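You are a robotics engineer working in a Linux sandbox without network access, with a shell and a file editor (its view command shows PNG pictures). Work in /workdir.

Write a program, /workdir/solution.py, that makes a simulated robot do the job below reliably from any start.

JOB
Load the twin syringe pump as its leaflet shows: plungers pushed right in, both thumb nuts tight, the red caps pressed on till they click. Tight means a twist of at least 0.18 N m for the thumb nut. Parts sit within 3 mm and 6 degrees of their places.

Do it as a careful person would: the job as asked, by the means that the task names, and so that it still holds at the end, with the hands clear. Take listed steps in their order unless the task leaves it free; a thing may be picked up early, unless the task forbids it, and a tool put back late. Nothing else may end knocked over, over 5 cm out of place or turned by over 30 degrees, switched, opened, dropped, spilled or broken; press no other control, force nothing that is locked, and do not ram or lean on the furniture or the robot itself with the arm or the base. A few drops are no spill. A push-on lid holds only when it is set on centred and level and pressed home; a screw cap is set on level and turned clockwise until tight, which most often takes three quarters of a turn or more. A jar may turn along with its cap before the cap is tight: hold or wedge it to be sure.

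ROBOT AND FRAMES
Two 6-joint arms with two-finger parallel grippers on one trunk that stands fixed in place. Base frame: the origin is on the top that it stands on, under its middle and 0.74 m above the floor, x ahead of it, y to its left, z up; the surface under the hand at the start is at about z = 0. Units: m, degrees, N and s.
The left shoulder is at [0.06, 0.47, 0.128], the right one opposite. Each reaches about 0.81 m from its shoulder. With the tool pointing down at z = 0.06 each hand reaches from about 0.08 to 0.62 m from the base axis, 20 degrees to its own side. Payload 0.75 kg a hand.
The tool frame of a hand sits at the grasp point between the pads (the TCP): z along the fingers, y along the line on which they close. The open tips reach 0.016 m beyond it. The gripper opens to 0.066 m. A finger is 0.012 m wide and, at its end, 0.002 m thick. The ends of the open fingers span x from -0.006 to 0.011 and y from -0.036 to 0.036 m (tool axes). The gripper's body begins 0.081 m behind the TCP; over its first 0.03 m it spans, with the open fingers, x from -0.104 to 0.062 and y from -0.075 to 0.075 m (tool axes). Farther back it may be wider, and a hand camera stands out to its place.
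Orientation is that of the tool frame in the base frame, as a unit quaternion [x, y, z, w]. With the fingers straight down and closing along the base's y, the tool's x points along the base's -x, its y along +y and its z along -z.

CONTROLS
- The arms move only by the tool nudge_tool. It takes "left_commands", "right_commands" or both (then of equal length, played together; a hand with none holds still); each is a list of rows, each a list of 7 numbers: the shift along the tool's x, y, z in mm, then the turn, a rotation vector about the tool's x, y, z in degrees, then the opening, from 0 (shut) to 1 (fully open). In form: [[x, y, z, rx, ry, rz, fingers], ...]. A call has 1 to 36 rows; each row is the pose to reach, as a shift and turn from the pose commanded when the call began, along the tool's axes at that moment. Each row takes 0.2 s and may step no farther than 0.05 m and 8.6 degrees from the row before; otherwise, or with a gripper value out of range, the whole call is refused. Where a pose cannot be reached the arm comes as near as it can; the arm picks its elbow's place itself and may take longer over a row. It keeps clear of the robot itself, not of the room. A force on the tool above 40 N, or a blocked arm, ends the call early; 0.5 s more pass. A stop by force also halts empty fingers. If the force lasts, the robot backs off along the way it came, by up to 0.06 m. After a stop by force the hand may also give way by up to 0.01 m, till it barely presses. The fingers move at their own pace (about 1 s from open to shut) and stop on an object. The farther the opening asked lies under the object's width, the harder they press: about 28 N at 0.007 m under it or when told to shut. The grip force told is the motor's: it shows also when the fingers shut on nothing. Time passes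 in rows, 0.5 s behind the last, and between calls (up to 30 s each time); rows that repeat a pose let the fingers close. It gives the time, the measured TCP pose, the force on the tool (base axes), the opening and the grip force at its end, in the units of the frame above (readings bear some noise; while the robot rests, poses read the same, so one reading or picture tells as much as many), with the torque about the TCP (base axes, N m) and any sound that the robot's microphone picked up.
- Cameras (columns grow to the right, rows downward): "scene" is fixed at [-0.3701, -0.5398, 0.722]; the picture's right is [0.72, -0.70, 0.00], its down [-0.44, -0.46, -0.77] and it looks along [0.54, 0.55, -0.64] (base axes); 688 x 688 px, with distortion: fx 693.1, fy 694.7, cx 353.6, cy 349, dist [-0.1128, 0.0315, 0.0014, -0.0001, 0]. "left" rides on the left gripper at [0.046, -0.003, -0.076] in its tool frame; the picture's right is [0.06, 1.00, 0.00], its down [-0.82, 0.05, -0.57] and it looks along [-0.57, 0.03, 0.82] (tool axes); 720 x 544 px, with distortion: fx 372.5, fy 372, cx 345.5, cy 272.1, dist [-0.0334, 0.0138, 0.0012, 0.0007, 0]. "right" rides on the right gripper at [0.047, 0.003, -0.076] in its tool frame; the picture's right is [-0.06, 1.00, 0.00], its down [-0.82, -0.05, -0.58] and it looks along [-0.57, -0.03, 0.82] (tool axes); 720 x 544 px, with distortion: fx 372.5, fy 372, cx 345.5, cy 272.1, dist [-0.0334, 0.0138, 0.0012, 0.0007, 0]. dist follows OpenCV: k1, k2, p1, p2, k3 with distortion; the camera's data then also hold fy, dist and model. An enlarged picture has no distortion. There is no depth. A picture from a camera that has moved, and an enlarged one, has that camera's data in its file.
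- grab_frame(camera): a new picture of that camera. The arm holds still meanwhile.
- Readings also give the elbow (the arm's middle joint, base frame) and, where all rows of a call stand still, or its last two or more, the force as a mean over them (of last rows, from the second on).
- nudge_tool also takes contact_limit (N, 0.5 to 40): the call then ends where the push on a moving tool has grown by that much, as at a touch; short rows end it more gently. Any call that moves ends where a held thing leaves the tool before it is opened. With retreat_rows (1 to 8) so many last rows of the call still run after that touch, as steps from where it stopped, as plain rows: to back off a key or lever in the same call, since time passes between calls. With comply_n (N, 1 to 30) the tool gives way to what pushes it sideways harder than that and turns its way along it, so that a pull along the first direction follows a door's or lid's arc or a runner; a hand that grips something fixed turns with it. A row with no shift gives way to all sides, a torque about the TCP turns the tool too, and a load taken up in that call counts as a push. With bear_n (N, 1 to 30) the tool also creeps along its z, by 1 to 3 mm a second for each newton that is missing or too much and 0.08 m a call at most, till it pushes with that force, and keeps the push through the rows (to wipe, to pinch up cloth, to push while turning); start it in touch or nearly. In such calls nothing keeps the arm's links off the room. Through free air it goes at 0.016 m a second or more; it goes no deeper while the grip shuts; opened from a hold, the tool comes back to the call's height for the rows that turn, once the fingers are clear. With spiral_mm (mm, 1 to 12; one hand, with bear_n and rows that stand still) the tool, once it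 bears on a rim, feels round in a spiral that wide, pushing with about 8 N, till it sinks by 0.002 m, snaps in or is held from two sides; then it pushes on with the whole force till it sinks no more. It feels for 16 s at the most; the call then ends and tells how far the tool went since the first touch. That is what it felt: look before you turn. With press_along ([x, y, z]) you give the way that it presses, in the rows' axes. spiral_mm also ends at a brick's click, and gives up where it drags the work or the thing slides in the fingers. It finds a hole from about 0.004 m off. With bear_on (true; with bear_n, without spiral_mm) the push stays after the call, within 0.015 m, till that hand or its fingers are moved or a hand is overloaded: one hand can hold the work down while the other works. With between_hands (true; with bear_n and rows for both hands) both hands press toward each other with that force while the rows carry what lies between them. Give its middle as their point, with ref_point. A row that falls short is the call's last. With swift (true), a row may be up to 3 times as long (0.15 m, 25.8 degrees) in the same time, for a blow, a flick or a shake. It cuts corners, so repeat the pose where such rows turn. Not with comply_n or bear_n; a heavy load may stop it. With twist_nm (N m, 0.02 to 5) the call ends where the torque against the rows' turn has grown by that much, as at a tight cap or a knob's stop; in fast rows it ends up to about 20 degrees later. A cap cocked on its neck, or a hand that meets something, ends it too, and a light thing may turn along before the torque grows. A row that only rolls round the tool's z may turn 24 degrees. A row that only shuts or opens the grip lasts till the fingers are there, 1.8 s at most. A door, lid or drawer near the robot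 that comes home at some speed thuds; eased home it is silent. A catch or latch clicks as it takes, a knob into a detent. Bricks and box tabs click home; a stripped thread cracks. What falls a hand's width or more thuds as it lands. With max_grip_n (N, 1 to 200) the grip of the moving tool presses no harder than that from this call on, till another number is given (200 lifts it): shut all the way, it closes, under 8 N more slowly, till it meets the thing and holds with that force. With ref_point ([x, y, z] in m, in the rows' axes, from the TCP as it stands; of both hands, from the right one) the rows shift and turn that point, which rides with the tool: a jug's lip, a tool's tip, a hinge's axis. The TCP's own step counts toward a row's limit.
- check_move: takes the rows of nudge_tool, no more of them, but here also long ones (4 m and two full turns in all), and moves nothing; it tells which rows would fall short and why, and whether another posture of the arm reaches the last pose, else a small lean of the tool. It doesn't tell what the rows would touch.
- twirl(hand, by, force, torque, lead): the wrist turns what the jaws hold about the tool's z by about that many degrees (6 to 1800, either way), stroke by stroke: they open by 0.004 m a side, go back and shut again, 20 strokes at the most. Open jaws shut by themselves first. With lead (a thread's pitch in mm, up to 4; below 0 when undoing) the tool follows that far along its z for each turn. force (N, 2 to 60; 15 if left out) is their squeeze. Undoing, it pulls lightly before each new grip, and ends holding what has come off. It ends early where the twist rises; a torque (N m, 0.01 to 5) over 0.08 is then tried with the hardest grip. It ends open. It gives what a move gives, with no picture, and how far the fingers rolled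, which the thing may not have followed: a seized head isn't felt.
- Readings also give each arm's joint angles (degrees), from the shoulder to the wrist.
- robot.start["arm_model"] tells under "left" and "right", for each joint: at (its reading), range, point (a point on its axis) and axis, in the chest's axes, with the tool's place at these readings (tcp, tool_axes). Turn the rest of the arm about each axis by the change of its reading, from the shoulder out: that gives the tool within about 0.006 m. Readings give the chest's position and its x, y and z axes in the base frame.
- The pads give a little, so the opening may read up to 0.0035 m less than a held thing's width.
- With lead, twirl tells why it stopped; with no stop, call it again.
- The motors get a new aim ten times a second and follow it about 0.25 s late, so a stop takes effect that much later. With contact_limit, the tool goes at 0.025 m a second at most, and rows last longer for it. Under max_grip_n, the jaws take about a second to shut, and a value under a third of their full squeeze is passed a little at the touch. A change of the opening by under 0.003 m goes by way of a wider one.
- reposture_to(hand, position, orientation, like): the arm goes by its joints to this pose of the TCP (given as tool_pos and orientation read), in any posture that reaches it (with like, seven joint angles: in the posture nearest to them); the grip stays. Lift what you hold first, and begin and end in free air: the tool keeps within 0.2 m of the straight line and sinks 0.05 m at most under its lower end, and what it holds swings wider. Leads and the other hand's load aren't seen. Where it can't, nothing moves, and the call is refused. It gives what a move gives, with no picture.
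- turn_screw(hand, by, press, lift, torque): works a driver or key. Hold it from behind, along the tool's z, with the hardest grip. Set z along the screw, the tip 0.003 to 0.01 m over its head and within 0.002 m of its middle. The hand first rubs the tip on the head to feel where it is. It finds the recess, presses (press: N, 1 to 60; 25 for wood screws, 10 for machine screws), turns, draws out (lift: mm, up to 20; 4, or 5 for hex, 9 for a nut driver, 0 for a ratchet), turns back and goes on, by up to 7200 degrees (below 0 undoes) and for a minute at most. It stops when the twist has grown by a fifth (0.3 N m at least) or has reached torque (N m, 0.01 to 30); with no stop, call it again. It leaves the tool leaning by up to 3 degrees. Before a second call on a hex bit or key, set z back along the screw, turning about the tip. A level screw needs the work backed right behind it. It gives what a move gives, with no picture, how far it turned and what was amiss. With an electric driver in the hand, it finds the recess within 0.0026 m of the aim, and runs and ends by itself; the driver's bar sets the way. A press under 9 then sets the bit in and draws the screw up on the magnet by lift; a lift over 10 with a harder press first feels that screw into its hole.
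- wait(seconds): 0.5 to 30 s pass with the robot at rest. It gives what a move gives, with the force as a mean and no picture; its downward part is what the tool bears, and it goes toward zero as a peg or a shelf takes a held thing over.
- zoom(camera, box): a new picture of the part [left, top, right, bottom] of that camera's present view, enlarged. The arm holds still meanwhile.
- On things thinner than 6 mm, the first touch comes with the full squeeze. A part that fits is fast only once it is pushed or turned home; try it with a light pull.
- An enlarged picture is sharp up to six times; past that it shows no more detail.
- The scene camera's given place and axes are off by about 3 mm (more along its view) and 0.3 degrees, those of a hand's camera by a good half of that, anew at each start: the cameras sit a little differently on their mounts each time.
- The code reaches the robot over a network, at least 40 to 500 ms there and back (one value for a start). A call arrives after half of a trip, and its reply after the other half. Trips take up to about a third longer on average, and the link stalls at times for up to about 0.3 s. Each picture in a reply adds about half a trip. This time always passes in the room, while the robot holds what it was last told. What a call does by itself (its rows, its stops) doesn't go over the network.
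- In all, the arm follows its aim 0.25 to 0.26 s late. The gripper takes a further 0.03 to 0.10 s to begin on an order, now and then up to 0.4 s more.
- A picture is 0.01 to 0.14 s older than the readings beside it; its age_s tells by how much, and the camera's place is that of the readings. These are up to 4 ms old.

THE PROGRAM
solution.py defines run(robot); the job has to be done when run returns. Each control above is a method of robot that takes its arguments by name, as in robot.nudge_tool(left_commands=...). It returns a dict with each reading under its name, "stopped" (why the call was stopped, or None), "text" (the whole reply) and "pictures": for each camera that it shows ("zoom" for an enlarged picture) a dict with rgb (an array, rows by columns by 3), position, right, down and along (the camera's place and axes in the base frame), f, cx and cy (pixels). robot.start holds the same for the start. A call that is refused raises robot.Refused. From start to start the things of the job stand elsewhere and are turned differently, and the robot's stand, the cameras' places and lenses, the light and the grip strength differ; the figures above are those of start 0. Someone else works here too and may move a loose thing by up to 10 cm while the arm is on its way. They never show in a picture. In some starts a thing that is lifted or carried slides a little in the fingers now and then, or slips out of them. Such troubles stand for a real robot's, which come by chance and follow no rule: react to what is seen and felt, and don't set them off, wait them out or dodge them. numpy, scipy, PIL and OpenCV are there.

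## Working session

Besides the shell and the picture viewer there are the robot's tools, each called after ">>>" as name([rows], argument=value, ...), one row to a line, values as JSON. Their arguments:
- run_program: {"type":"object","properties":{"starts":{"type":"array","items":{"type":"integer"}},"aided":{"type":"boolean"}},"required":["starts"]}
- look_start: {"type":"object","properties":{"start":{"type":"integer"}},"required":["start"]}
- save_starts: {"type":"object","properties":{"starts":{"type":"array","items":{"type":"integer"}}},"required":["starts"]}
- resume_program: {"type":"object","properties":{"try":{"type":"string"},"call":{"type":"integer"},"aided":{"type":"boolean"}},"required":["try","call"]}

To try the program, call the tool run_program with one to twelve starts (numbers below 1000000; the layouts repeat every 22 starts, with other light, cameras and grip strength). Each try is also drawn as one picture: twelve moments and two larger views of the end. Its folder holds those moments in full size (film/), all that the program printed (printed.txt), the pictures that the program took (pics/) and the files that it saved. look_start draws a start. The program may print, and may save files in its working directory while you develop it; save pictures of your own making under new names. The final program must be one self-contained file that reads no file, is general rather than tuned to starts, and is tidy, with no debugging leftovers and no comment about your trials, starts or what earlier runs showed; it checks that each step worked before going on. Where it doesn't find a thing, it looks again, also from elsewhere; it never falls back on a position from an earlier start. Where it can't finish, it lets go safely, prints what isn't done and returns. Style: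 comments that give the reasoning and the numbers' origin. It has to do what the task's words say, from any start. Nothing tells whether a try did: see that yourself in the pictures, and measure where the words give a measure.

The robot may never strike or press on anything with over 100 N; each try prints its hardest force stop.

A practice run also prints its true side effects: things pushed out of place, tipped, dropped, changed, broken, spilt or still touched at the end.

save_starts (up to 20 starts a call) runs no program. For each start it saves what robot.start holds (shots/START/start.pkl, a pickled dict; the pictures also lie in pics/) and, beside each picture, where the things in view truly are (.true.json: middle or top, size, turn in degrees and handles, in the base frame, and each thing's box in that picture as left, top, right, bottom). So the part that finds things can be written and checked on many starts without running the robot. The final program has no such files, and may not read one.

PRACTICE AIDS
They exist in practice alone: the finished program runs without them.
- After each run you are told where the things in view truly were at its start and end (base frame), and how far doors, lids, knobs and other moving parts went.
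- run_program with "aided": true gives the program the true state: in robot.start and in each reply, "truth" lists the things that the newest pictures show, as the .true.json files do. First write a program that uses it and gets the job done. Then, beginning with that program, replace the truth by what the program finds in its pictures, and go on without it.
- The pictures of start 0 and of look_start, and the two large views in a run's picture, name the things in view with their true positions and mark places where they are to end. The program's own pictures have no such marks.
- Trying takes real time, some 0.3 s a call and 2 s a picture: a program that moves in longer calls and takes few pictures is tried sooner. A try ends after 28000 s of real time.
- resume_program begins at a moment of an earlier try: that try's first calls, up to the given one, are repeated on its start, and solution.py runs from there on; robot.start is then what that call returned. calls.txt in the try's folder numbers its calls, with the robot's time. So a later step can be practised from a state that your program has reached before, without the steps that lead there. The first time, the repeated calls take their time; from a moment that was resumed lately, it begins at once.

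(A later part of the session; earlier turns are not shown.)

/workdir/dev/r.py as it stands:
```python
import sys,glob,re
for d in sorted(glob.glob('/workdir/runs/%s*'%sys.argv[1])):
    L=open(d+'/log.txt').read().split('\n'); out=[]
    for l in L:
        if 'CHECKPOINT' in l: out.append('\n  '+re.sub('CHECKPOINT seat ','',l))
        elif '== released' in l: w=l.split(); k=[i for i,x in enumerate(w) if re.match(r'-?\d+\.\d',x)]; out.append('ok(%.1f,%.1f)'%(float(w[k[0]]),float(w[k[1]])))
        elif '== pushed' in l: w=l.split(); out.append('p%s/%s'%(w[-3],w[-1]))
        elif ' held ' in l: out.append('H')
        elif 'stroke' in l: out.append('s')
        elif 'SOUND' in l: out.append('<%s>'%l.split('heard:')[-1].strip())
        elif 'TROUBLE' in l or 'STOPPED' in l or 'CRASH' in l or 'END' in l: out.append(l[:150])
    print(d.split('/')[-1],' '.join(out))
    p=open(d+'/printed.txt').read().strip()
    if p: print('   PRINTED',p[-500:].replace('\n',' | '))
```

```bash
cd /workdir; python dev/r.py 033
```

```text
033_start1 
  [27] 0 barrel H p-0.0/0.3 ok(0.2,0.1) 
  [80] 1 barrel H p-0.1/0.8 ok(0.2,0.5) 
  [117] 2 clamp bar H [130] TROUBLE the clamp bar sits in the hand so that it cannot go to its place H H H [175] TROUBLE no hand can take the clamp bar as it lies [181] TROUBLE no hand can take the clamp bar as it lies [187] TROUBLE no hand can take the clamp bar as it lies [193] TROUBLE no hand can take the clamp bar as it lies [199] TROUBLE no hand can take the clamp bar as it lies [205] TROUBLE no hand can take the clamp bar as it lies [213] END
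   PRINTED amp bar as it lies | trying again: no hand can take the clamp bar as it lies | trying again: no hand can take the clamp bar as it lies | trying again: no hand can take the clamp bar as it lies | trying again: no hand can take the clamp bar as it lies | trying again: no hand can take the clamp bar as it lies | giving up: the clamp bar is not in its place after eight tries | not done: clamp bar | not done: thumb nut | not done: plunger | not done: plunger | not done: yoke | not done: thumb nut | not done: cap | not done: cap
033_start2 
  [26] 0 barrel H p-0.2/0.7 ok(0.6,0.2) 
  [70] 1 barrel H p0.3/0.1 ok(0.8,0.4) 
  [112] 2 clamp bar H H p1.1/0.7 ok(2.1,0.6) 
  [216] 3 thumb nut H H p-2.0/0.7 s s s s s s s s ok(-6.6,0.4) 
  [490] 4 plunger H p30.2/0.3 p-0.2/0.3 ok(0.1,0.3) 
  [557] 5 plunger H p30.3/0.8 p6.0/0.5 p-0.7/1.0 ok(-0.6,1.1) 
  [637] 6 yoke H p51.1/0.9 p56.0/2.1 p40.0/0.6 p40.5/1.1 p2.0/1.0 p1.5/1.3 [775] TROUBLE the yoke does not go into its place H p2.1/0.7 p2.2/0.6 p16.5/0.4 p1.5/0.4 p4.3/0.5 p2.2/0.2 p1.9/0.6 p1.6/0.4 p2.9/0.7 [1009] TROUBLE the yoke does not go into its place H p46.7/1.6 p4.8/1.1 p1.8/1.0 p1.5/1.2 ok(0.8,0.9) 
  [1116] 7 thumb nut H p-0.7/0.3 s s s s s s s s s ok(-5.5,0.4) 
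  [1358] 8 cap H H <snap> ok(-1.0,1.9) 
  [1428] 9 cap H H <snap> ok(-0.5,1.7) [1499] END
   PRINTED trying again: the yoke does not go into its place | trying again: the yoke does not go into its place
```

```bash
cd /workdir; ls; wc -l src/*.py dev/*.py; ls runs | tail -8
```

```text
build.sh
dev
pics
runs
shots
solution.py
src
start0
   159 src/10_geometry.py
   151 src/20_models.py
   283 src/30_vision.py
    86 src/35_belief.py
   268 src/40_arm.py
    95 src/45_world.py
   245 src/50_plan.py
   163 src/55_find.py
   217 src/60_task.py
   189 src/70_job.py
    44 dev/ba.py
    42 dev/faces.py
   137 dev/geometry_old.py
     9 dev/j.py
    63 dev/kin.py
    29 dev/lib.py
    15 dev/lib0.py
    60 dev/models_dev.py
     6 dev/off.py
    14 dev/plot.py
    14 dev/r.py
    14 dev/sheet.py
     3 dev/sub.py
    15 dev/sv.py
    19 dev/t_find.py
    91 dev/tail.py
     9 dev/v.py
   303 dev/vision_old.py
     7 dev/x1.py
    26 dev/x2.py
     9 dev/x3.py
    13 dev/x4.py
    14 dev/z.py
  2812 total
027_start0
028_start0
029_start0
030_start0
031_start0
032_start0
033_start1
033_start2
```

```bash
cd /workdir; cat src/10_geometry.py src/20_models.py
```

```text
import functools
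import itertools
import re

import cv2
import numpy as np
from scipy.spatial.transform import Rotation

MM = 0.001
X, Y, Z = np.eye(3)


# ----------------------------------------------------------------------------------------------
# Geometry. Poses are 4 x 4 matrices; a twist is (shift in m, turn in rad) in a pose's own axes.
# ----------------------------------------------------------------------------------------------

def rot(axis, degrees):
    return cv2.Rodrigues(np.radians(degrees) * np.asarray(axis, float))[0]


def frame(R=np.eye(3), p=(0, 0, 0)):
    T = np.eye(4)
    T[:3, :3], T[:3, 3] = R, p
    return T


def shift(p):
    return frame(p=p)


def spin(axis, degrees):
    return frame(rot(axis, degrees))


def inv(T):
    return frame(T[:3, :3].T, -T[:3, :3].T @ T[:3, 3])


def apply(T, points):
    return np.asarray(points) @ np.swapaxes(T[..., :3, :3], -1, -2) + (T[:, None, :3, 3] if T.ndim > 2
                                                                      else T[:3, 3])


def skew(v):
    return np.cross(np.eye(3), np.asarray(v)[..., None, :])


def from_twist(twist):
    """The screw motion of a twist, or of each in an array of them."""
    turn = np.linalg.norm(twist[..., 3:], axis=-1)[..., None, None] + 1e-7
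    K = skew(twist[..., 3:]) / turn
    T = np.tile(np.eye(4), twist.shape[:-1] + (1, 1))
    T[..., :3, :3] += np.sin(turn) * K + (1 - np.cos(turn)) * K @ K
    swept = np.eye(3) + (1 - np.cos(turn)) / turn * K + (1 - np.sin(turn) / turn) * K @ K
    T[..., :3, 3:] = swept @ twist[..., :3, None]
    return T


def step_between(A, B):
    """Shift (m) and rotation vector (rad) from pose A to pose B, in A's axes."""
    D = inv(A) @ B
    return np.r_[D[:3, 3], Rotation.from_matrix(D[:3, :3]).as_rotvec()]


def between(A, B, share):
    step = step_between(A, B) * share
    return A @ frame(cv2.Rodrigues(step[3:])[0], step[:3])


def adjoint(T):
    """Carries a twist from the axes of T to the axes that T is given in."""
    R = T[:3, :3]
    return np.block([[R, skew(T[:3, 3]) @ R], [np.zeros((3, 3)), R]])


def apart(A, B):
    """Distance (m) and angle (degrees) between two poses."""
    step = step_between(A, B)
    return np.linalg.norm(step[:3]), np.degrees(np.linalg.norm(step[3:]))


def unit(v):
    return np.asarray(v) / (np.linalg.norm(v, axis=-1, keepdims=True) + 1e-12)


def angle(a, b):
    return np.degrees(np.arccos(np.clip(unit(a) @ unit(b), -1, 1)))


def turn_onto(a, b):
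    """The smallest rotation that takes direction a to direction b."""
    return rot(unit(np.cross(a, b)), angle(a, b))


def heading(v):
    return np.degrees(np.arctan2(v[1], v[0]))


def spread(mm, degrees):
    """Covariance of a twist from standard deviations (one number, or one an axis)."""
    return np.diag(np.r_[np.ones(3) * mm * MM, np.radians(np.ones(3) * degrees)] ** 2)


class Solid:
    """A convex piece of a model, lofted through rings (mm) with equally many corners."""

    def __init__(self, paint, *rings):
        self.paint = paint
        self.corners = np.concatenate(rings) * MM
        n, layers = len(rings[0]), len(rings)
        faces = [list(range(n)), list(range(n * (layers - 1), n * layers))]
        for k, i in itertools.product(range(layers - 1), range(n)):
            j = (i + 1) % n
            faces.append([k * n + i, k * n + j, k * n + n + j, k * n + n + i])
        self.middle = self.corners.mean(0)
        self.radius = np.linalg.norm(self.corners - self.middle, axis=1).max()
        normals, offsets, sides = [], [], {}
        for f, face in enumerate(faces):
            p = self.corners[face]
            normal = unit(np.cross(p - p[0], np.roll(p, -1, 0) - p[0]).sum(0) * 1e6)
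            normal *= np.sign(normal @ (p.mean(0) - self.middle))
            normals.append(normal)
            offsets.append(normal @ p.mean(0))
            for edge in zip(face, face[1:] + face[:1]):
                sides.setdefault(tuple(sorted(edge)), []).append(f)
        self.normals, self.offsets = np.array(normals), np.array(offsets)
        self.edges, self.sides = np.array(list(sides)), np.array(list(sides.values()))
        # Faces that meet at under 35 degrees stand for a smooth surface: no line shows there.
        a, b = self.normals[self.sides.T]
        self.sharp = (a * b).sum(1) < np.cos(np.radians(35))

    def pierce(self, origin, rays):
        """How far along each ray the solid begins (inf for a miss), and at which face."""
        slope = rays @ self.normals.T
        slope[np.abs(slope) < 1e-12] = 1e-12
        reach = (self.offsets - self.normals @ origin) / slope
        entering = np.where(slope < 0, reach, -np.inf)
        first, last = entering.max(1), np.where(slope > 0, reach, np.inf).min(1)
        return np.where((first < last) & (first > 0), first, np.inf), entering.argmax(1)

    def distance(self, points):
        """Distance from the solid (a lower bound near its edges); negative inside."""
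        return (points @ self.normals.T - self.offsets).max(-1)


def rectangle(x0, x1, y0, y1, z):
    return np.array([[x0, y0, z], [x1, y0, z], [x1, y1, z], [x0, y1, z]], float)


def box(paint, x0, x1, y0, y1, z0, z1):
    return Solid(paint, rectangle(x0, x1, y0, y1, z0), rectangle(x0, x1, y0, y1, z1))


def turned(paint, profile, axis='y', at=(0, 0), sides=32):
    """A body of revolution; profile lists (place along the axis, radius)."""
    a = np.arange(sides) * 2 * np.pi / sides
    order = [0, 2, 1] if axis == 'y' else [0, 1, 2]
    return Solid(paint, *[np.c_[at[0] + r * np.cos(a), at[1] + r * np.sin(a), np.full(sides, h)]
                          [:, order] for h, r in profile])
# ----------------------------------------------------------------------------------------------
# Models, in mm, measured on the things themselves with the hand cameras.
# ----------------------------------------------------------------------------------------------

# Colours (red, green, blue) in even light. Steel mirrors its surroundings and has none of its own.
PAINTS = {
    'mat': (.36, .46, .42), 'board': (.5, .51, .52), 'dark': (.2, .2, .2), 'knurled': (.27, .27, .27),
    'black': (.04, .04, .04), 'white': (.8, .79, .73), 'bright': (.72, .72, .72), 'seal': (.97, .97, .95), 'glass': (.54, .56, .55),
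    'blue': (.17, .24, .42), 'red': (.76, .28, .25), 'orange': (.92, .57, .31),
    'green': (.28, .55, .4), 'steel': None, 'hole': None}


class Shape:
    """A kind of thing: `solids` as the cameras see it, `bulk` as the hands must go round it.

    `rests` are the turns with which it can lie; they become poses on the plane z = 0.
    """

    def __init__(self, name, solids, bulk, rests=(np.eye(4),)):
        self.name, self.solids, self.bulk = name, solids, bulk
        self.corners = np.concatenate([solid.corners for solid in bulk])
        self.middle = (self.corners.min(0) + self.corners.max(0)) / 2
        self.rests = [shift(-np.r_[apply(turn, self.middle)[:2], apply(turn, self.corners)[:, 2].min()]) @ turn
                      for turn in rests]


def notched(x0, x1, y0, y1, bottom, vertex, top, notches):
    """A dark rail with right-angled V notches."""
    wide = top - vertex
    feet = zip((x0, *notches), (*notches, x1))
    crests = zip((x0, *np.add(notches, wide)), (*np.subtract(notches, wide), x1))
    return [box('dark', x0, x1, y0, y1, bottom, vertex)] + [
        Solid('dark', rectangle(*foot, y0, y1, vertex), rectangle(*crest, y0, y1, top)) for foot, crest in zip(feet, crests)]


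def pump_shape():
    """Origin in the middle of the case's bottom, on 7 mm feet; y points the way the nozzles do."""
    def rounded(inset, z):
        turns = np.radians([quarter + a for quarter in (0, 90, 180, 270) for a in (0, 30, 60, 90)])
        centres = np.repeat([[1, 1], [-1, 1], [-1, -1], [1, -1]], 4, 0) * [57.5, 120]
        return np.c_[centres + (5 - inset) * np.c_[np.cos(turns), np.sin(turns)], np.full(16, z)]
    top = 45.4
    case = Solid('white', rounded(0, 0), *[rounded(4.9 * (1 - np.cos(a)), top - 4.9 * (1 - np.sin(a)))
                                           for a in np.radians([0, 30, 60, 90])])
    saddles = [piece for y in ((0, 22), (64.1, 74)) for piece in notched(-54, 54, *y, top, 61.6, 73.1, (-34, 34))]
    plate = Solid('steel', rectangle(-54, 54, -10.1, -6.1, top), rectangle(-54, 54, -10.1, -6.1, 64.5),
                  rectangle(-54, 54, -10.1, -7.5, 66.3))
    carriage = [box('dark', -53.8, 53.8, -81.9, -51.4, top, 58.7),
                box('dark', -45.8, 45.8, -108, -100.4, top, 58.6)]
    posts, studs = [], []
    for y, a, b, (foot, shoulder, head) in ((12, 10, 4, (73.1, 90.5, 92.3)),
                                            (-66.2, 4, 9, (58.7, 76.5, 79))):
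        posts.append(Solid('steel', *[rectangle(-a + c, a - c, y - b + c, y + b - c, z)
                                      for c, z in ((0, foot), (0, shoulder), (1.5, head))]))
        studs.append(turned('steel', [(head, 2.9), (104.5, 2.9), (105.5, 2)], 'z', (0, y), 16))
    rods = [turned('steel', [(-100.4, r), (-10.1, r)], 'y', (x, 51.8), 16)
            for x, r in ((-39, 2), (0, 4), (39, 2))]
    bulk = [box('white', -62.5, 62.5, -125, 125, -7, top), box('steel', -41, 41, -100, -11, top, 54),
            box('steel', -3, 3, 9, 15, 90, 108), box('steel', -3, 3, -69, -63, 79, 108), plate]
    return Shape('pump', [case, plate] + saddles + carriage + posts + studs + rods,
                 bulk + saddles + carriage + posts)


def board_shape():
    """The board on which barrels, plungers and caps are laid out, with its rails."""
    solids = [box('board', -109.6, 109.6, -159.7, 159.7, 0, 9.7)] + notched(-95, -20, -28, -12, 9.7, 19.9, 23.3, (-80, -35))
    for y in ((54, 62), (118, 126)):
        solids += notched(-100, -10, *y, 9.7, 15.6, 24.1, (-80, -30)) + notched(5, 95, *y, 9.7, 19.2, 25.1, (25, 75))
    return Shape('board', solids, solids)


def leaflet_shape():
    """An A3 sheet that leans back by 30 degrees over its foot; its drawings' green and orange mark it."""
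    def slab(paint, y0, y1, low, high, front):
        return Solid(paint, *[rectangle(v / 2 + front, v / 2 + front + 1, y0, y1, v * .866) for v in (low, high)])
    return Shape('leaflet', [slab('white', -210, 210, 0, 298, 0), slab('green', -143, -119, 13, 70, -.3),
                             slab('green', 65, 93, 45, 76, -.3), slab('orange', -99, -86, 12, 71, -.3)],
                 [Solid('white', rectangle(-12, 200, -222, 222, 0), rectangle(140, 160, -222, 222, 270))])


def pinch(point, depth, yaws, leans):
    """Tool poses that pinch at this point, the fingertips going `depth` past it.

    The pads' middle is 2 mm along the tool's x and their ends are 16 mm along its z. A lean turns
    the tool about the line on which it closes, which the pads allow on flat and round sides alike.
    """
    return [shift(np.array(point) * MM) @ spin(Z, yaw) @ spin(Y, 180 - lean)
            @ shift(np.array([-2, 0, depth - 16 - 5 * abs(np.sin(np.radians(lean)))]) * MM)
            for yaw in yaws for lean in leans]


class Part(Shape):
    """A loose part: `twins` are the turns that leave it the same, `grips` the tool poses on it."""

    def __init__(self, name, solids, bulk, rests, width, grips, twins):
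        super().__init__(name, solids, bulk, rests)
        self.width, self.grips, self.twins = width * MM, np.array(grips), np.array(twins)


def round_part(name, pieces, hole, tilts, width, grips):
    """A part turned about y, its origin in the end that faces the pump's carriage."""
    solids = [turned(paint, profile) for paint, profile in pieces]
    solids += [turned('hole', [(-.02, hole), (0, hole)])] if hole else []
    bulk = [turned(paint, [profile[0], profile[-1]], sides=8) for paint, profile in pieces]
    return Part(name, solids, bulk, [spin(X, tilt) for tilt in tilts], width, grips,
                [spin(Y, a) for a in range(0, 360, 10)])


def flipped(axis, height):
    return shift(Z * height / 2 * MM) @ spin(axis, 180) @ shift(-Z * height / 2 * MM)


LEANS = range(-50, 51, 10)
PUMP, BOARD, LEAFLET = FIXTURES = pump_shape(), board_shape(), leaflet_shape()
BARREL = round_part(
    'barrel', [('blue', [(0, 14.8), (3.9, 14.8)]), ('glass', [(3.9, 9.5), (81.1, 9.5)]),
               ('blue', [(81.1, 9.4), (85.1, 9.4)]), ('blue', [(85.1, 4.9), (91.4, 4.9)]),
               ('steel', [(91.4, 2), (98.5, 2)])],
    9.4, (-3.8,), 19, pinch((0, 48, 0), 9, (90, -90), LEANS))  # held between the two saddles
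PLUNGER = round_part(
    'plunger', [('blue', [(0, 10.8), (4.8, 10.8)]), ('bright', [(4.8, 6.8), (113.4, 6.8)]),
                ('seal', [(113.4, 7.1), (123.8, 7.1), (125, 6)])],
    0, (-1.8,), 13.5, pinch((0, 20, 0), 9, (90,), LEANS))  # held on the 40 mm that stay out, its tip in view
CAP = round_part(
    'cap', [('red', [(0, 6), (.5, 6.52), (21.5, 6.52), (22, 6)])],
    4.3, (0, 90, -90), 13, pinch((0, 13, 0), 3.5, (90, -90), LEANS))  # its rail is 6 mm under its axis
BAR = Part(
    'clamp bar', [box('orange', -47.9, 47.9, -7.9, 7.9, 0, 8.2), box('hole', -10.6, 10.6, -4.7, 4.7, -.02, 8.22)],
    [box('orange', x, x + 24, -8, 8, 0, 8.2) for x in range(-48, 48, 24)],
    [np.eye(4), spin(X, 90)], 16, pinch((0, 0, 4), 2.5, (0, 180), LEANS), [np.eye(4), spin(Z, 180), flipped(X, 8.2), flipped(Y, 8.2)])
YOKE = Part(
    'yoke', [box('green', -52, 52, -13.9, 14.8, 0, 34.6), box('green', -52, 52, 14.8, 29.9, 29.1, 34.6),
             box('black', -4.7, 4.7, -9.7, 9.7, -.02, 34.62)]
    + [box('green', *x, 24.6, 29.9, 0, 29.1) for x in ((-52, -43.4), (-24.7, 24.7), (43.4, 52))],
    [box('green', x, x + 26, -14, 30, 0, 34.6) for x in range(-52, 52, 26)],
    [np.eye(4), spin(X, 180), spin(X, 90), spin(X, -90)], 44, pinch((0, 8, 19), 4, (0, 180), LEANS), [np.eye(4)])
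NUT = Part(
    'thumb nut', [turned('knurled', [(4, 12.7), (14, 12.7)], 'z'), turned('black', [(3.98, 3.3), (14.02, 3.3)], 'z', sides=16)],
    [turned('dark', [(0, 13), (14, 13)], 'z', sides=8)],
    [np.eye(4), spin(X, 90)], 26, [grip @ shift(2 * MM * X) for grip in pinch((0, 0, 7), 4, (0,), (0,))],  # on the wrist's axis
    [flip @ spin(Z, a) for flip in (np.eye(4), flipped(X, 14)) for a in range(0, 360, 15)])


def finger_solids(opening):
    """The two fingers in the tool's frame; the first of each three is its pointed end."""
    h = opening / MM / 2 - 0.15
    sections = [rectangle(-2, 8, h, h + 1.6, 16), rectangle(-15.7, 15.8, h + 3.8, h + 17.2, -22),
                rectangle(-30, 22, h + 7.8, h + 34, -62), rectangle(-10, 22, h + 10, h + 40, -38),
                rectangle(-30, 25, h + 8, h + 40, -64)]
    return [Solid('black', sections[a] * [1, side, 1], sections[b] * [1, side, 1])
            for side in (1, -1) for a, b in ((0, 1), (1, 2), (3, 4))]
```

```bash
cd /workdir; cat src/30_vision.py src/35_belief.py
```

```text
# ----------------------------------------------------------------------------------------------
# Vision: the models' edges are projected into a picture and pulled onto the edges found there.
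# ----------------------------------------------------------------------------------------------

# Brightness and two colour differences. Shading changes brightness most, so colour counts more.
CHANNELS = np.array([[.33, .33, .33], [1.5, -1.5, 0], [-.75, -.75, 1.5]], np.float32)
COLOURS = np.array([CHANNELS @ (rgb or (0, 0, 0)) for rgb in PAINTS.values()])
PLAIN = np.array([rgb is not None for rgb in PAINTS.values()])
PAINT_INDEX = {paint: i for i, paint in enumerate(PAINTS)}


class Picture:
    """An enlarged picture: these have no distortion, so a pinhole camera describes them."""

    def __init__(self, shot):
        self.rgb = np.asarray(shot['rgb'])
        self.f, self.centre = float(shot['f']), np.array([shot['cx'], shot['cy']], float)
        axes = np.array([shot['right'], shot['down'], shot['along']], float).T
        self.given = frame(Rotation.from_matrix(axes).as_matrix(), shot['position'])
        self.size = np.array(self.rgb.shape[1::-1])
        # Scaled so that the picture's bright parts are about as bright as the paints' table has it.
        exposure = 0.75 / max(np.percentile(self.rgb[::8, ::8], 90), 40)
        self.channels = self.rgb.astype(np.float32) @ CHANNELS.T * np.float32(exposure)
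        self.hidden = np.zeros(self.rgb.shape[:2], np.uint8)

    def project(self, points):
        return points[..., :2] / np.maximum(points[..., 2:], 1e-3) * self.f + self.centre

    def rays(self, pixels):
        return np.c_[(pixels - self.centre) / self.f, np.ones(len(pixels))]

    def silhouette(self, solids, pose):
        mask = np.zeros(self.rgb.shape[:2], np.uint8)
        for solid in solids:
            points = apply(pose, solid.corners)
            if points[:, 2].min() > 0.002:
                hull = cv2.convexHull(np.clip(self.project(points), -3e4, 3e4).astype(np.int32))
                cv2.fillConvexPoly(mask, hull, 1)
        return mask

    def hide(self, solids, pose, margin):
        grown = cv2.dilate(self.silhouette(solids, pose), np.ones((2 * margin + 1,) * 2, np.uint8))
        self.hidden |= grown

    def shows(self, pixels, margin=4):
        inside = np.all((pixels > margin) & (pixels < self.size - 1 - margin), -1)
        u = np.clip(pixels, 0, self.size - 1).astype(int)
        return inside & (self.hidden[u[..., 1], u[..., 0]] == 0)

    def takes_in(self, shape, pose):
        """Whether any of a shape at this pose (camera's frame) may lie in the picture."""
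        points = apply(pose, shape.corners)
        pixels = self.project(points[points[:, 2] > 0.01])
        return len(pixels) > 0 and np.all((pixels.max(0) > 0) & (pixels.min(0) < self.size))

    def slopes(self, blur):
        """Steps of the channels along columns and rows, on a grid half the blur (px) wide."""
        cell = blur / 2
        small = cv2.resize(self.channels, None, fx=1 / cell, fy=1 / cell,
                           interpolation=cv2.INTER_AREA)
        small = cv2.GaussianBlur(small, (0, 0), 1.2)
        steps = np.dstack([cv2.Sobel(small, cv2.CV_32F, 1, 0), cv2.Sobel(small, cv2.CV_32F, 0, 1)])
        hidden = cv2.resize(self.hidden, small.shape[1::-1], interpolation=cv2.INTER_NEAREST)
        steps[cv2.dilate(hidden, np.ones((3, 3), np.uint8)) > 0] = 0
        steps[[0, -1]] = steps[:, [0, -1]] = 0
        return steps / 2, cell


def cast(picture, placed, pixels):
    """Depth, paint and surface normal of what the models put at these pixels."""
    depth = np.full(len(pixels), np.inf)
    paint, normal = np.full(len(pixels), PAINT_INDEX['mat']), np.zeros((len(pixels), 3))
    rays = picture.rays(pixels)
    for solids, pose in placed:
        R, origin = pose[:3, :3], inv(pose)[:3, 3]
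        for solid in solids:
            outline = picture.project(apply(pose, solid.corners))
            near = np.flatnonzero(np.all((pixels >= outline.min(0)) & (pixels <= outline.max(0)), 1))
            if len(near):
                reach, face = solid.pierce(origin, rays[near] @ R)
                nearer = reach < depth[near]
                hit = near[nearer]
                depth[hit], paint[hit] = reach[nearer], PAINT_INDEX[solid.paint]
                normal[hit] = solid.normals[face[nearer]] @ R.T
    return depth, paint, normal


def edge_points(picture, solids, pose, gap, reach):
    """Points about gap px apart on a model's outlines and creases, with their directions."""
    eye = inv(pose)[:3, 3]
    ends = []
    for solid in solids:
        facing = (solid.normals @ eye > solid.offsets)[solid.sides].sum(1)
        ends.append(solid.corners[solid.edges[(facing == 1) | (facing == 2) & solid.sharp]])
    ends = np.concatenate(ends)
    ends = ends[apply(pose, ends)[:, :, 2].min(1) > 0.01]
    a, b = picture.project(apply(pose, ends)).transpose(1, 0, 2)
    length = np.linalg.norm(b - a, axis=1)
    run = np.r_[0, np.cumsum(np.minimum(length, 2000))]
    marks = np.arange(gap / 2, run[-1], gap)
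    edge = np.searchsorted(run, marks) - 1
    along = ends[edge, 1] - ends[edge, 0]
    points = ends[edge, 0] + along * ((marks - run[edge]) / np.diff(run)[edge])[:, None]
    pixels = picture.project(apply(pose, points))
    keep = np.all((pixels > -reach) & (pixels < picture.size + reach), 1)
    return points[keep], unit(b - a)[edge[keep]] @ [[0, 1], [-1, 0]]


class Edges:
    """Visible edge points of the chosen models, each with the change of colour expected across."""

    def __init__(self, picture, placed, chosen, gap=7.0, reach=0):
        found = [edge_points(picture, *placed[i], gap, reach) for i in chosen]
        body = np.concatenate([np.full(len(p), i) for i, (p, _) in zip(chosen, found)])
        points, across = (np.concatenate(a) for a in zip(*found))
        seen = np.concatenate([apply(placed[i][1], p) for i, (p, _) in zip(chosen, found)])
        u = picture.project(seen)
        depth, paint, normal = cast(picture, placed, np.r_[u, u - 2 * across, u + 2 * across])
        _, before, after = paint.reshape(3, -1)
        bend = (normal[len(u):2 * len(u)] * normal[2 * len(u):]).sum(1)
        change = COLOURS[after] - COLOURS[before]
        signed = PLAIN[before] & PLAIN[after] & (np.linalg.norm(change, axis=1) > 0.12)
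        keep = (depth[:len(u)] > seen[:, 2] - 0.4 * MM) & ((before != after) | (bend < 0.85))
        if not reach:
            keep &= picture.shows(u)
        self.body, self.points, self.across = body[keep], points[keep], across[keep]
        self.change, self.signed = unit(change[keep]), signed[keep]
        # Creases and shiny steel may show or not, as the light has it: they count less.
        self.weight = np.where(self.signed, 1.0, 0.3)
        # A knurl's teeth stand 0.45 mm to either side of its model's outline.
        knurl, hole = ((before == PAINT_INDEX[p]) | (after == PAINT_INDEX[p]) for p in ('knurled', 'black'))
        self.ripple = ((knurl & ~hole) * 0.45 * MM * picture.f / seen[:, 2])[keep]

    def peaks(self, picture, pixels, reach):
        """The three clearest edges across each point: their offsets (px) and strengths (0 to 1)."""
        steps = np.arange(-reach - 2, reach + 3)
        along = self.across @ [[0, 1], [-1, 0]]
        profile = 0
        for side in (-1.5, 0, 1.5):
            u = (pixels + side * along)[:, None] + steps[:, None] * self.across[:, None]
            profile = profile + cv2.remap(picture.channels, u.astype(np.float32), None,
                                          cv2.INTER_LINEAR, borderMode=cv2.BORDER_REPLICATE) / 3
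        step = profile[:, 2:] - profile[:, :-2]
        step = np.where(self.signed[:, None], np.einsum('nkc,nc->nk', step, self.change),
                        np.linalg.norm(step * [1, .5, .5], axis=2))
        a, b, c = step[:, :-2], step[:, 1:-1], step[:, 2:]
        offset = steps[2:-2] + 0.5 * (a - c) / np.minimum(a - 2 * b + c, -1e-9)
        height = np.where((b > a) & (b >= c) & (b > 0), b, 0)
        best = np.argsort(-height, 1)[:, :3]
        offset, height = (np.take_along_axis(v, best, 1) for v in (offset, height))
        # 0.04 is a step a few times the grain; a weak peak beside a strong one is its echo.
        strength = height ** 2 / (height ** 2 + 0.04 ** 2) * np.sqrt(height / (height[:, :1] + 1e-9))
        return np.where(height > 0, offset, 0), strength


class Fit:
    """Corrects the poses of the models in a picture, held by what was known before.

    `things` lists (solids, pose in the camera's frame). The unknowns z are scaled to be standard
    normal beforehand, and moves[i] @ z is the twist that corrects thing i.
    """

    def __init__(self, picture, things, moves):
        self.picture, self.things, self.moves = picture, things, moves
        self.identity = np.eye(moves.shape[2])
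        self.z, self.covariance = np.zeros(moves.shape[2]), self.identity
        self.support, self.count = np.zeros(len(things)), np.zeros(len(things))

    def placed(self):
        corrections = from_twist(self.moves @ self.z)
        return [(solids, pose @ T) for (solids, pose), T in zip(self.things, corrections)]

    def linearise(self, edges):
        """The edge points' pixels, and how these move with the unknowns."""
        seen, moves = np.zeros((len(edges.body), 3)), np.zeros((len(edges.body), 3, len(self.z)))
        for i, (_, pose) in enumerate(self.placed()):
            mine = edges.body == i
            points = edges.points[mine]
            seen[mine] = apply(pose, points)
            moves[mine] = pose[:3, :3] @ (self.moves[i, :3] - skew(points) @ self.moves[i, 3:])
        depth = np.maximum(seen[:, 2], 1e-3)[:, None, None]
        flow = (moves[:, :2] - seen[:, :2, None] / depth * moves[:, 2:]) * self.picture.f / depth
        return self.picture.project(seen), flow

    def pixels(self, edges, pick, tries):
        """Where the picked edge points fall for each of many values of the unknowns."""
        seen = np.zeros((len(tries), len(pick), 3), np.float32)
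        for i in np.unique(edges.body[pick]):
            mine = edges.body[pick] == i
            poses = self.things[i][1] @ from_twist(tries @ self.moves[i].T)
            seen[:, mine] = apply(poses, edges.points[pick[mine]])
        return self.picture.project(seen)

    def search(self, chosen, guesses):
        """Values of the unknowns that put the edges on like edges, tried from blurred to sharp."""
        rng = np.random.default_rng(0)
        edges = Edges(self.picture, self.placed(), chosen, 6.0, reach=80)
        if len(edges.body) < 8:
            return []
        # A small thing gets more than its share of the points.
        share = edges.weight / np.sqrt(np.bincount(edges.body)[edges.body])
        pick = rng.choice(len(share), min(len(share), 260), False, share / share.sum())
        across, signed, weight = edges.across[pick], edges.signed[pick], edges.weight[pick]
        change = np.where(signed[:, None], edges.change[pick], X)
        wanted = np.c_[change * across[:, :1], change * across[:, 1:]].astype(np.float32)
        flow = self.linearise(edges)[1][pick]
        motion = np.einsum('nak,nal->kl', flow, flow) / len(pick)
        blur = float(np.clip(np.sqrt(np.trace(motion)) / 4, 3, 14))
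        kept, doubt = self.z[None], self.identity * 1.5
        while True:
            noise = rng.standard_normal((len(kept), 1800 // len(kept), len(self.z)))
            noise[:, 0] = 0
            tries = (kept[:, None] + noise @ np.linalg.cholesky(doubt).T).reshape(-1, len(self.z))
            slopes, cell = self.picture.slopes(blur)
            u = (self.pixels(edges, pick, tries) + 0.5) / cell
            u = np.clip(u, 0, np.array(slopes.shape[1::-1]) - 1).astype(int)
            step = np.einsum('hnc,nc->hn', slopes[u[..., 1], u[..., 0]], wanted)
            step = np.where(signed, step, np.abs(step))
            score = (step / (np.abs(step) + 0.15)) @ weight / weight.sum() - 0.002 * (tries ** 2).sum(1)
            last = blur <= 3
            tries, kept = tries[np.argsort(-score)[:400]], []
            while len(tries) and len(kept) < (guesses if last else 15):
                kept.append(tries[0])
                away = tries - tries[0]
                tries = tries[((away @ motion) * away).sum(1) > (7 if last else blur) ** 2]
            if last:
                return kept
            kept = np.array(kept)
            doubt = np.linalg.inv(self.identity + motion / (0.55 * blur) ** 2)
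            blur = max(blur / 1.6, 3)

    def refine(self, chosen, reaches=(16, 10, 4)):
        """Robust least squares on the distances across the edges; gives the share of them met.

        Parallel edges lie close together on these things, and some mix of them always fits. So
        each round starts from several places and keeps the one that meets the most edges.
        """
        rng = np.random.default_rng(0)
        self.support, self.count = np.zeros(len(self.things)), np.zeros(len(self.things))
        for reach in reaches:
            edges = Edges(self.picture, self.placed(), chosen)
            if len(edges.body) < 8:
                return 0.0
            pixels, flow = self.linearise(edges)
            slope = np.einsum('nak,na->nk', flow, edges.across)
            offsets, strength = edges.peaks(self.picture, pixels, reach)
            doubt = np.linalg.inv(self.identity + slope.T @ slope / len(slope) / (reach / 5) ** 2)
            steps = rng.standard_normal((16 if reach > 6 else 1, len(self.z)))
            steps = steps @ np.linalg.cholesky(doubt).T
            steps[0] = 0

            def belief(width):
                misses = offsets - (steps @ slope.T)[..., None]
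                return strength * np.exp(-0.5 * misses ** 2 / (width ** 2 + edges.ripple[:, None] ** 2))
            for width in np.geomspace(max(reach / 3, 2), 1.0, 7):
                beliefs = belief(width)
                aim = offsets[np.arange(len(offsets)), beliefs.argmax(2)]
                # Neighbouring points share their errors, so each counts as if 1.5 px off.
                weighted = slope.T * (beliefs.max(2) * edges.weight / (1.5 ** 2 + edges.ripple ** 2))[:, None]
                normal = weighted @ slope + self.identity
                steps = np.linalg.solve(normal, weighted @ aim[..., None] - self.z[:, None])[..., 0]
            met, ends = belief(1.5).max(2) * edges.weight, self.z + steps
            merit = met.sum(1) - 0.3 * (ends ** 2).sum(1)
            best = merit.argmax()
            self.z, self.covariance = ends[best], np.linalg.inv(normal[best])
        self.count = np.bincount(edges.body, edges.weight, len(self.things))
        self.support = np.bincount(edges.body, met[best], len(self.things)) / (self.count + 1e-9)
        return merit[best] / (edges.weight.sum() + 10)

    def solve(self, chosen, good=0.72, guesses=4):
        """Refines from where the things were expected, then from a search's guesses till good."""
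        def guessed():
            yield self.z
            self.z = np.zeros(len(self.z))
            yield from self.search(chosen, guesses)
        results = []
        for guess in guessed():
            self.z = guess
            results.append((self.refine(chosen), self.z, self.covariance, self.support, self.count))
            if results[-1][0] > good and self.support[self.count > 10].min(initial=1) > 0.6:
                break
        score, self.z, self.covariance, self.support, self.count = max(results, key=lambda r: r[0])
        return score
# ----------------------------------------------------------------------------------------------
# Belief: one Kalman filter holds the errors of both arms, of the cameras and of every pose.
# The arms truly lie degrees from their readings, so only what a picture shows of two things
# together is exact; the filter's covariance carries that from one picture to the next move.
# ----------------------------------------------------------------------------------------------

class Belief:
    def __init__(self):
        self.covariance, self.members = np.zeros((0, 0)), []

    def enrol(self, member, size):
        self.members.append(member)
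        self.covariance = np.pad(self.covariance, (0, size))
        return slice(len(self.covariance) - size, len(self.covariance))

    def reset(self, slot, doubt):
        self.covariance[slot] = self.covariance[:, slot] = 0
        self.covariance[slot, slot] = doubt

    def gain(self, slopes):
        """How the state follows the standard normal unknowns that span these functions of it."""
        variances, axes = np.linalg.eigh(slopes @ self.covariance @ slopes.T)
        open_ = variances > 1e-10
        return self.covariance @ slopes.T @ axes[:, open_] / np.sqrt(variances[open_])

    def correct(self, change):
        for member in self.members:
            member.correct(change[member.slot])

    def narrow(self, gain, remaining):
        self.covariance -= gain @ (np.eye(len(remaining)) - remaining) @ gain.T

    def observe(self, slope, surprise, noise):
        """Takes in one number that is `surprise` more than the state predicts."""
        shared = self.covariance @ slope
        gain = shared / (slope @ shared + noise ** 2)
        self.correct(gain * surprise)
        self.covariance -= np.outer(gain, shared)


class Body:
    """An uncertain pose, in the base frame or in that of a parent: a hand, or the pump."""

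    def __init__(self, belief, name, shape=None):
        self.belief, self.name, self.shape = belief, name, shape
        self.slot = belief.enrol(self, 6)
        self.local = self.parent = None

    @property
    def found(self):
        return self.local is not None and (self.parent is None or self.parent.found)

    def put(self, pose, doubt, parent=None):
        """Starts anew from this pose in the base frame; the doubt is in its own axes."""
        self.local, self.parent = inv(parent.pose()) @ pose if parent else pose, parent
        self.belief.reset(self.slot, doubt)

    def lose(self):
        self.local = self.parent = None

    def loosen(self, doubt):
        self.belief.covariance[self.slot, self.slot] += doubt

    def pose(self):
        return self.parent.pose() @ self.local if self.parent else self.local

    def middle(self):
        return apply(self.pose(), self.shape.middle)

    def slope(self):
        """The twist of this pose for each unit of the filter's state."""
        slope = np.zeros((6, len(self.belief.covariance)))
        if self.parent:
            slope += adjoint(inv(self.local)) @ self.parent.slope()
        slope[:, self.slot] += np.eye(6)
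        return slope

    def correct(self, change):
        if self.local is not None:
            self.local = self.local @ from_twist(change)


def lying(pose, slide, turn, rock=0.5):
    """The doubt of a pose that may slide (mm) and turn (degrees) on what bears it."""
    own = adjoint(frame(pose[:3, :3].T))
    return own @ spread([slide, slide, rock], [rock, rock, turn]) @ own.T
```

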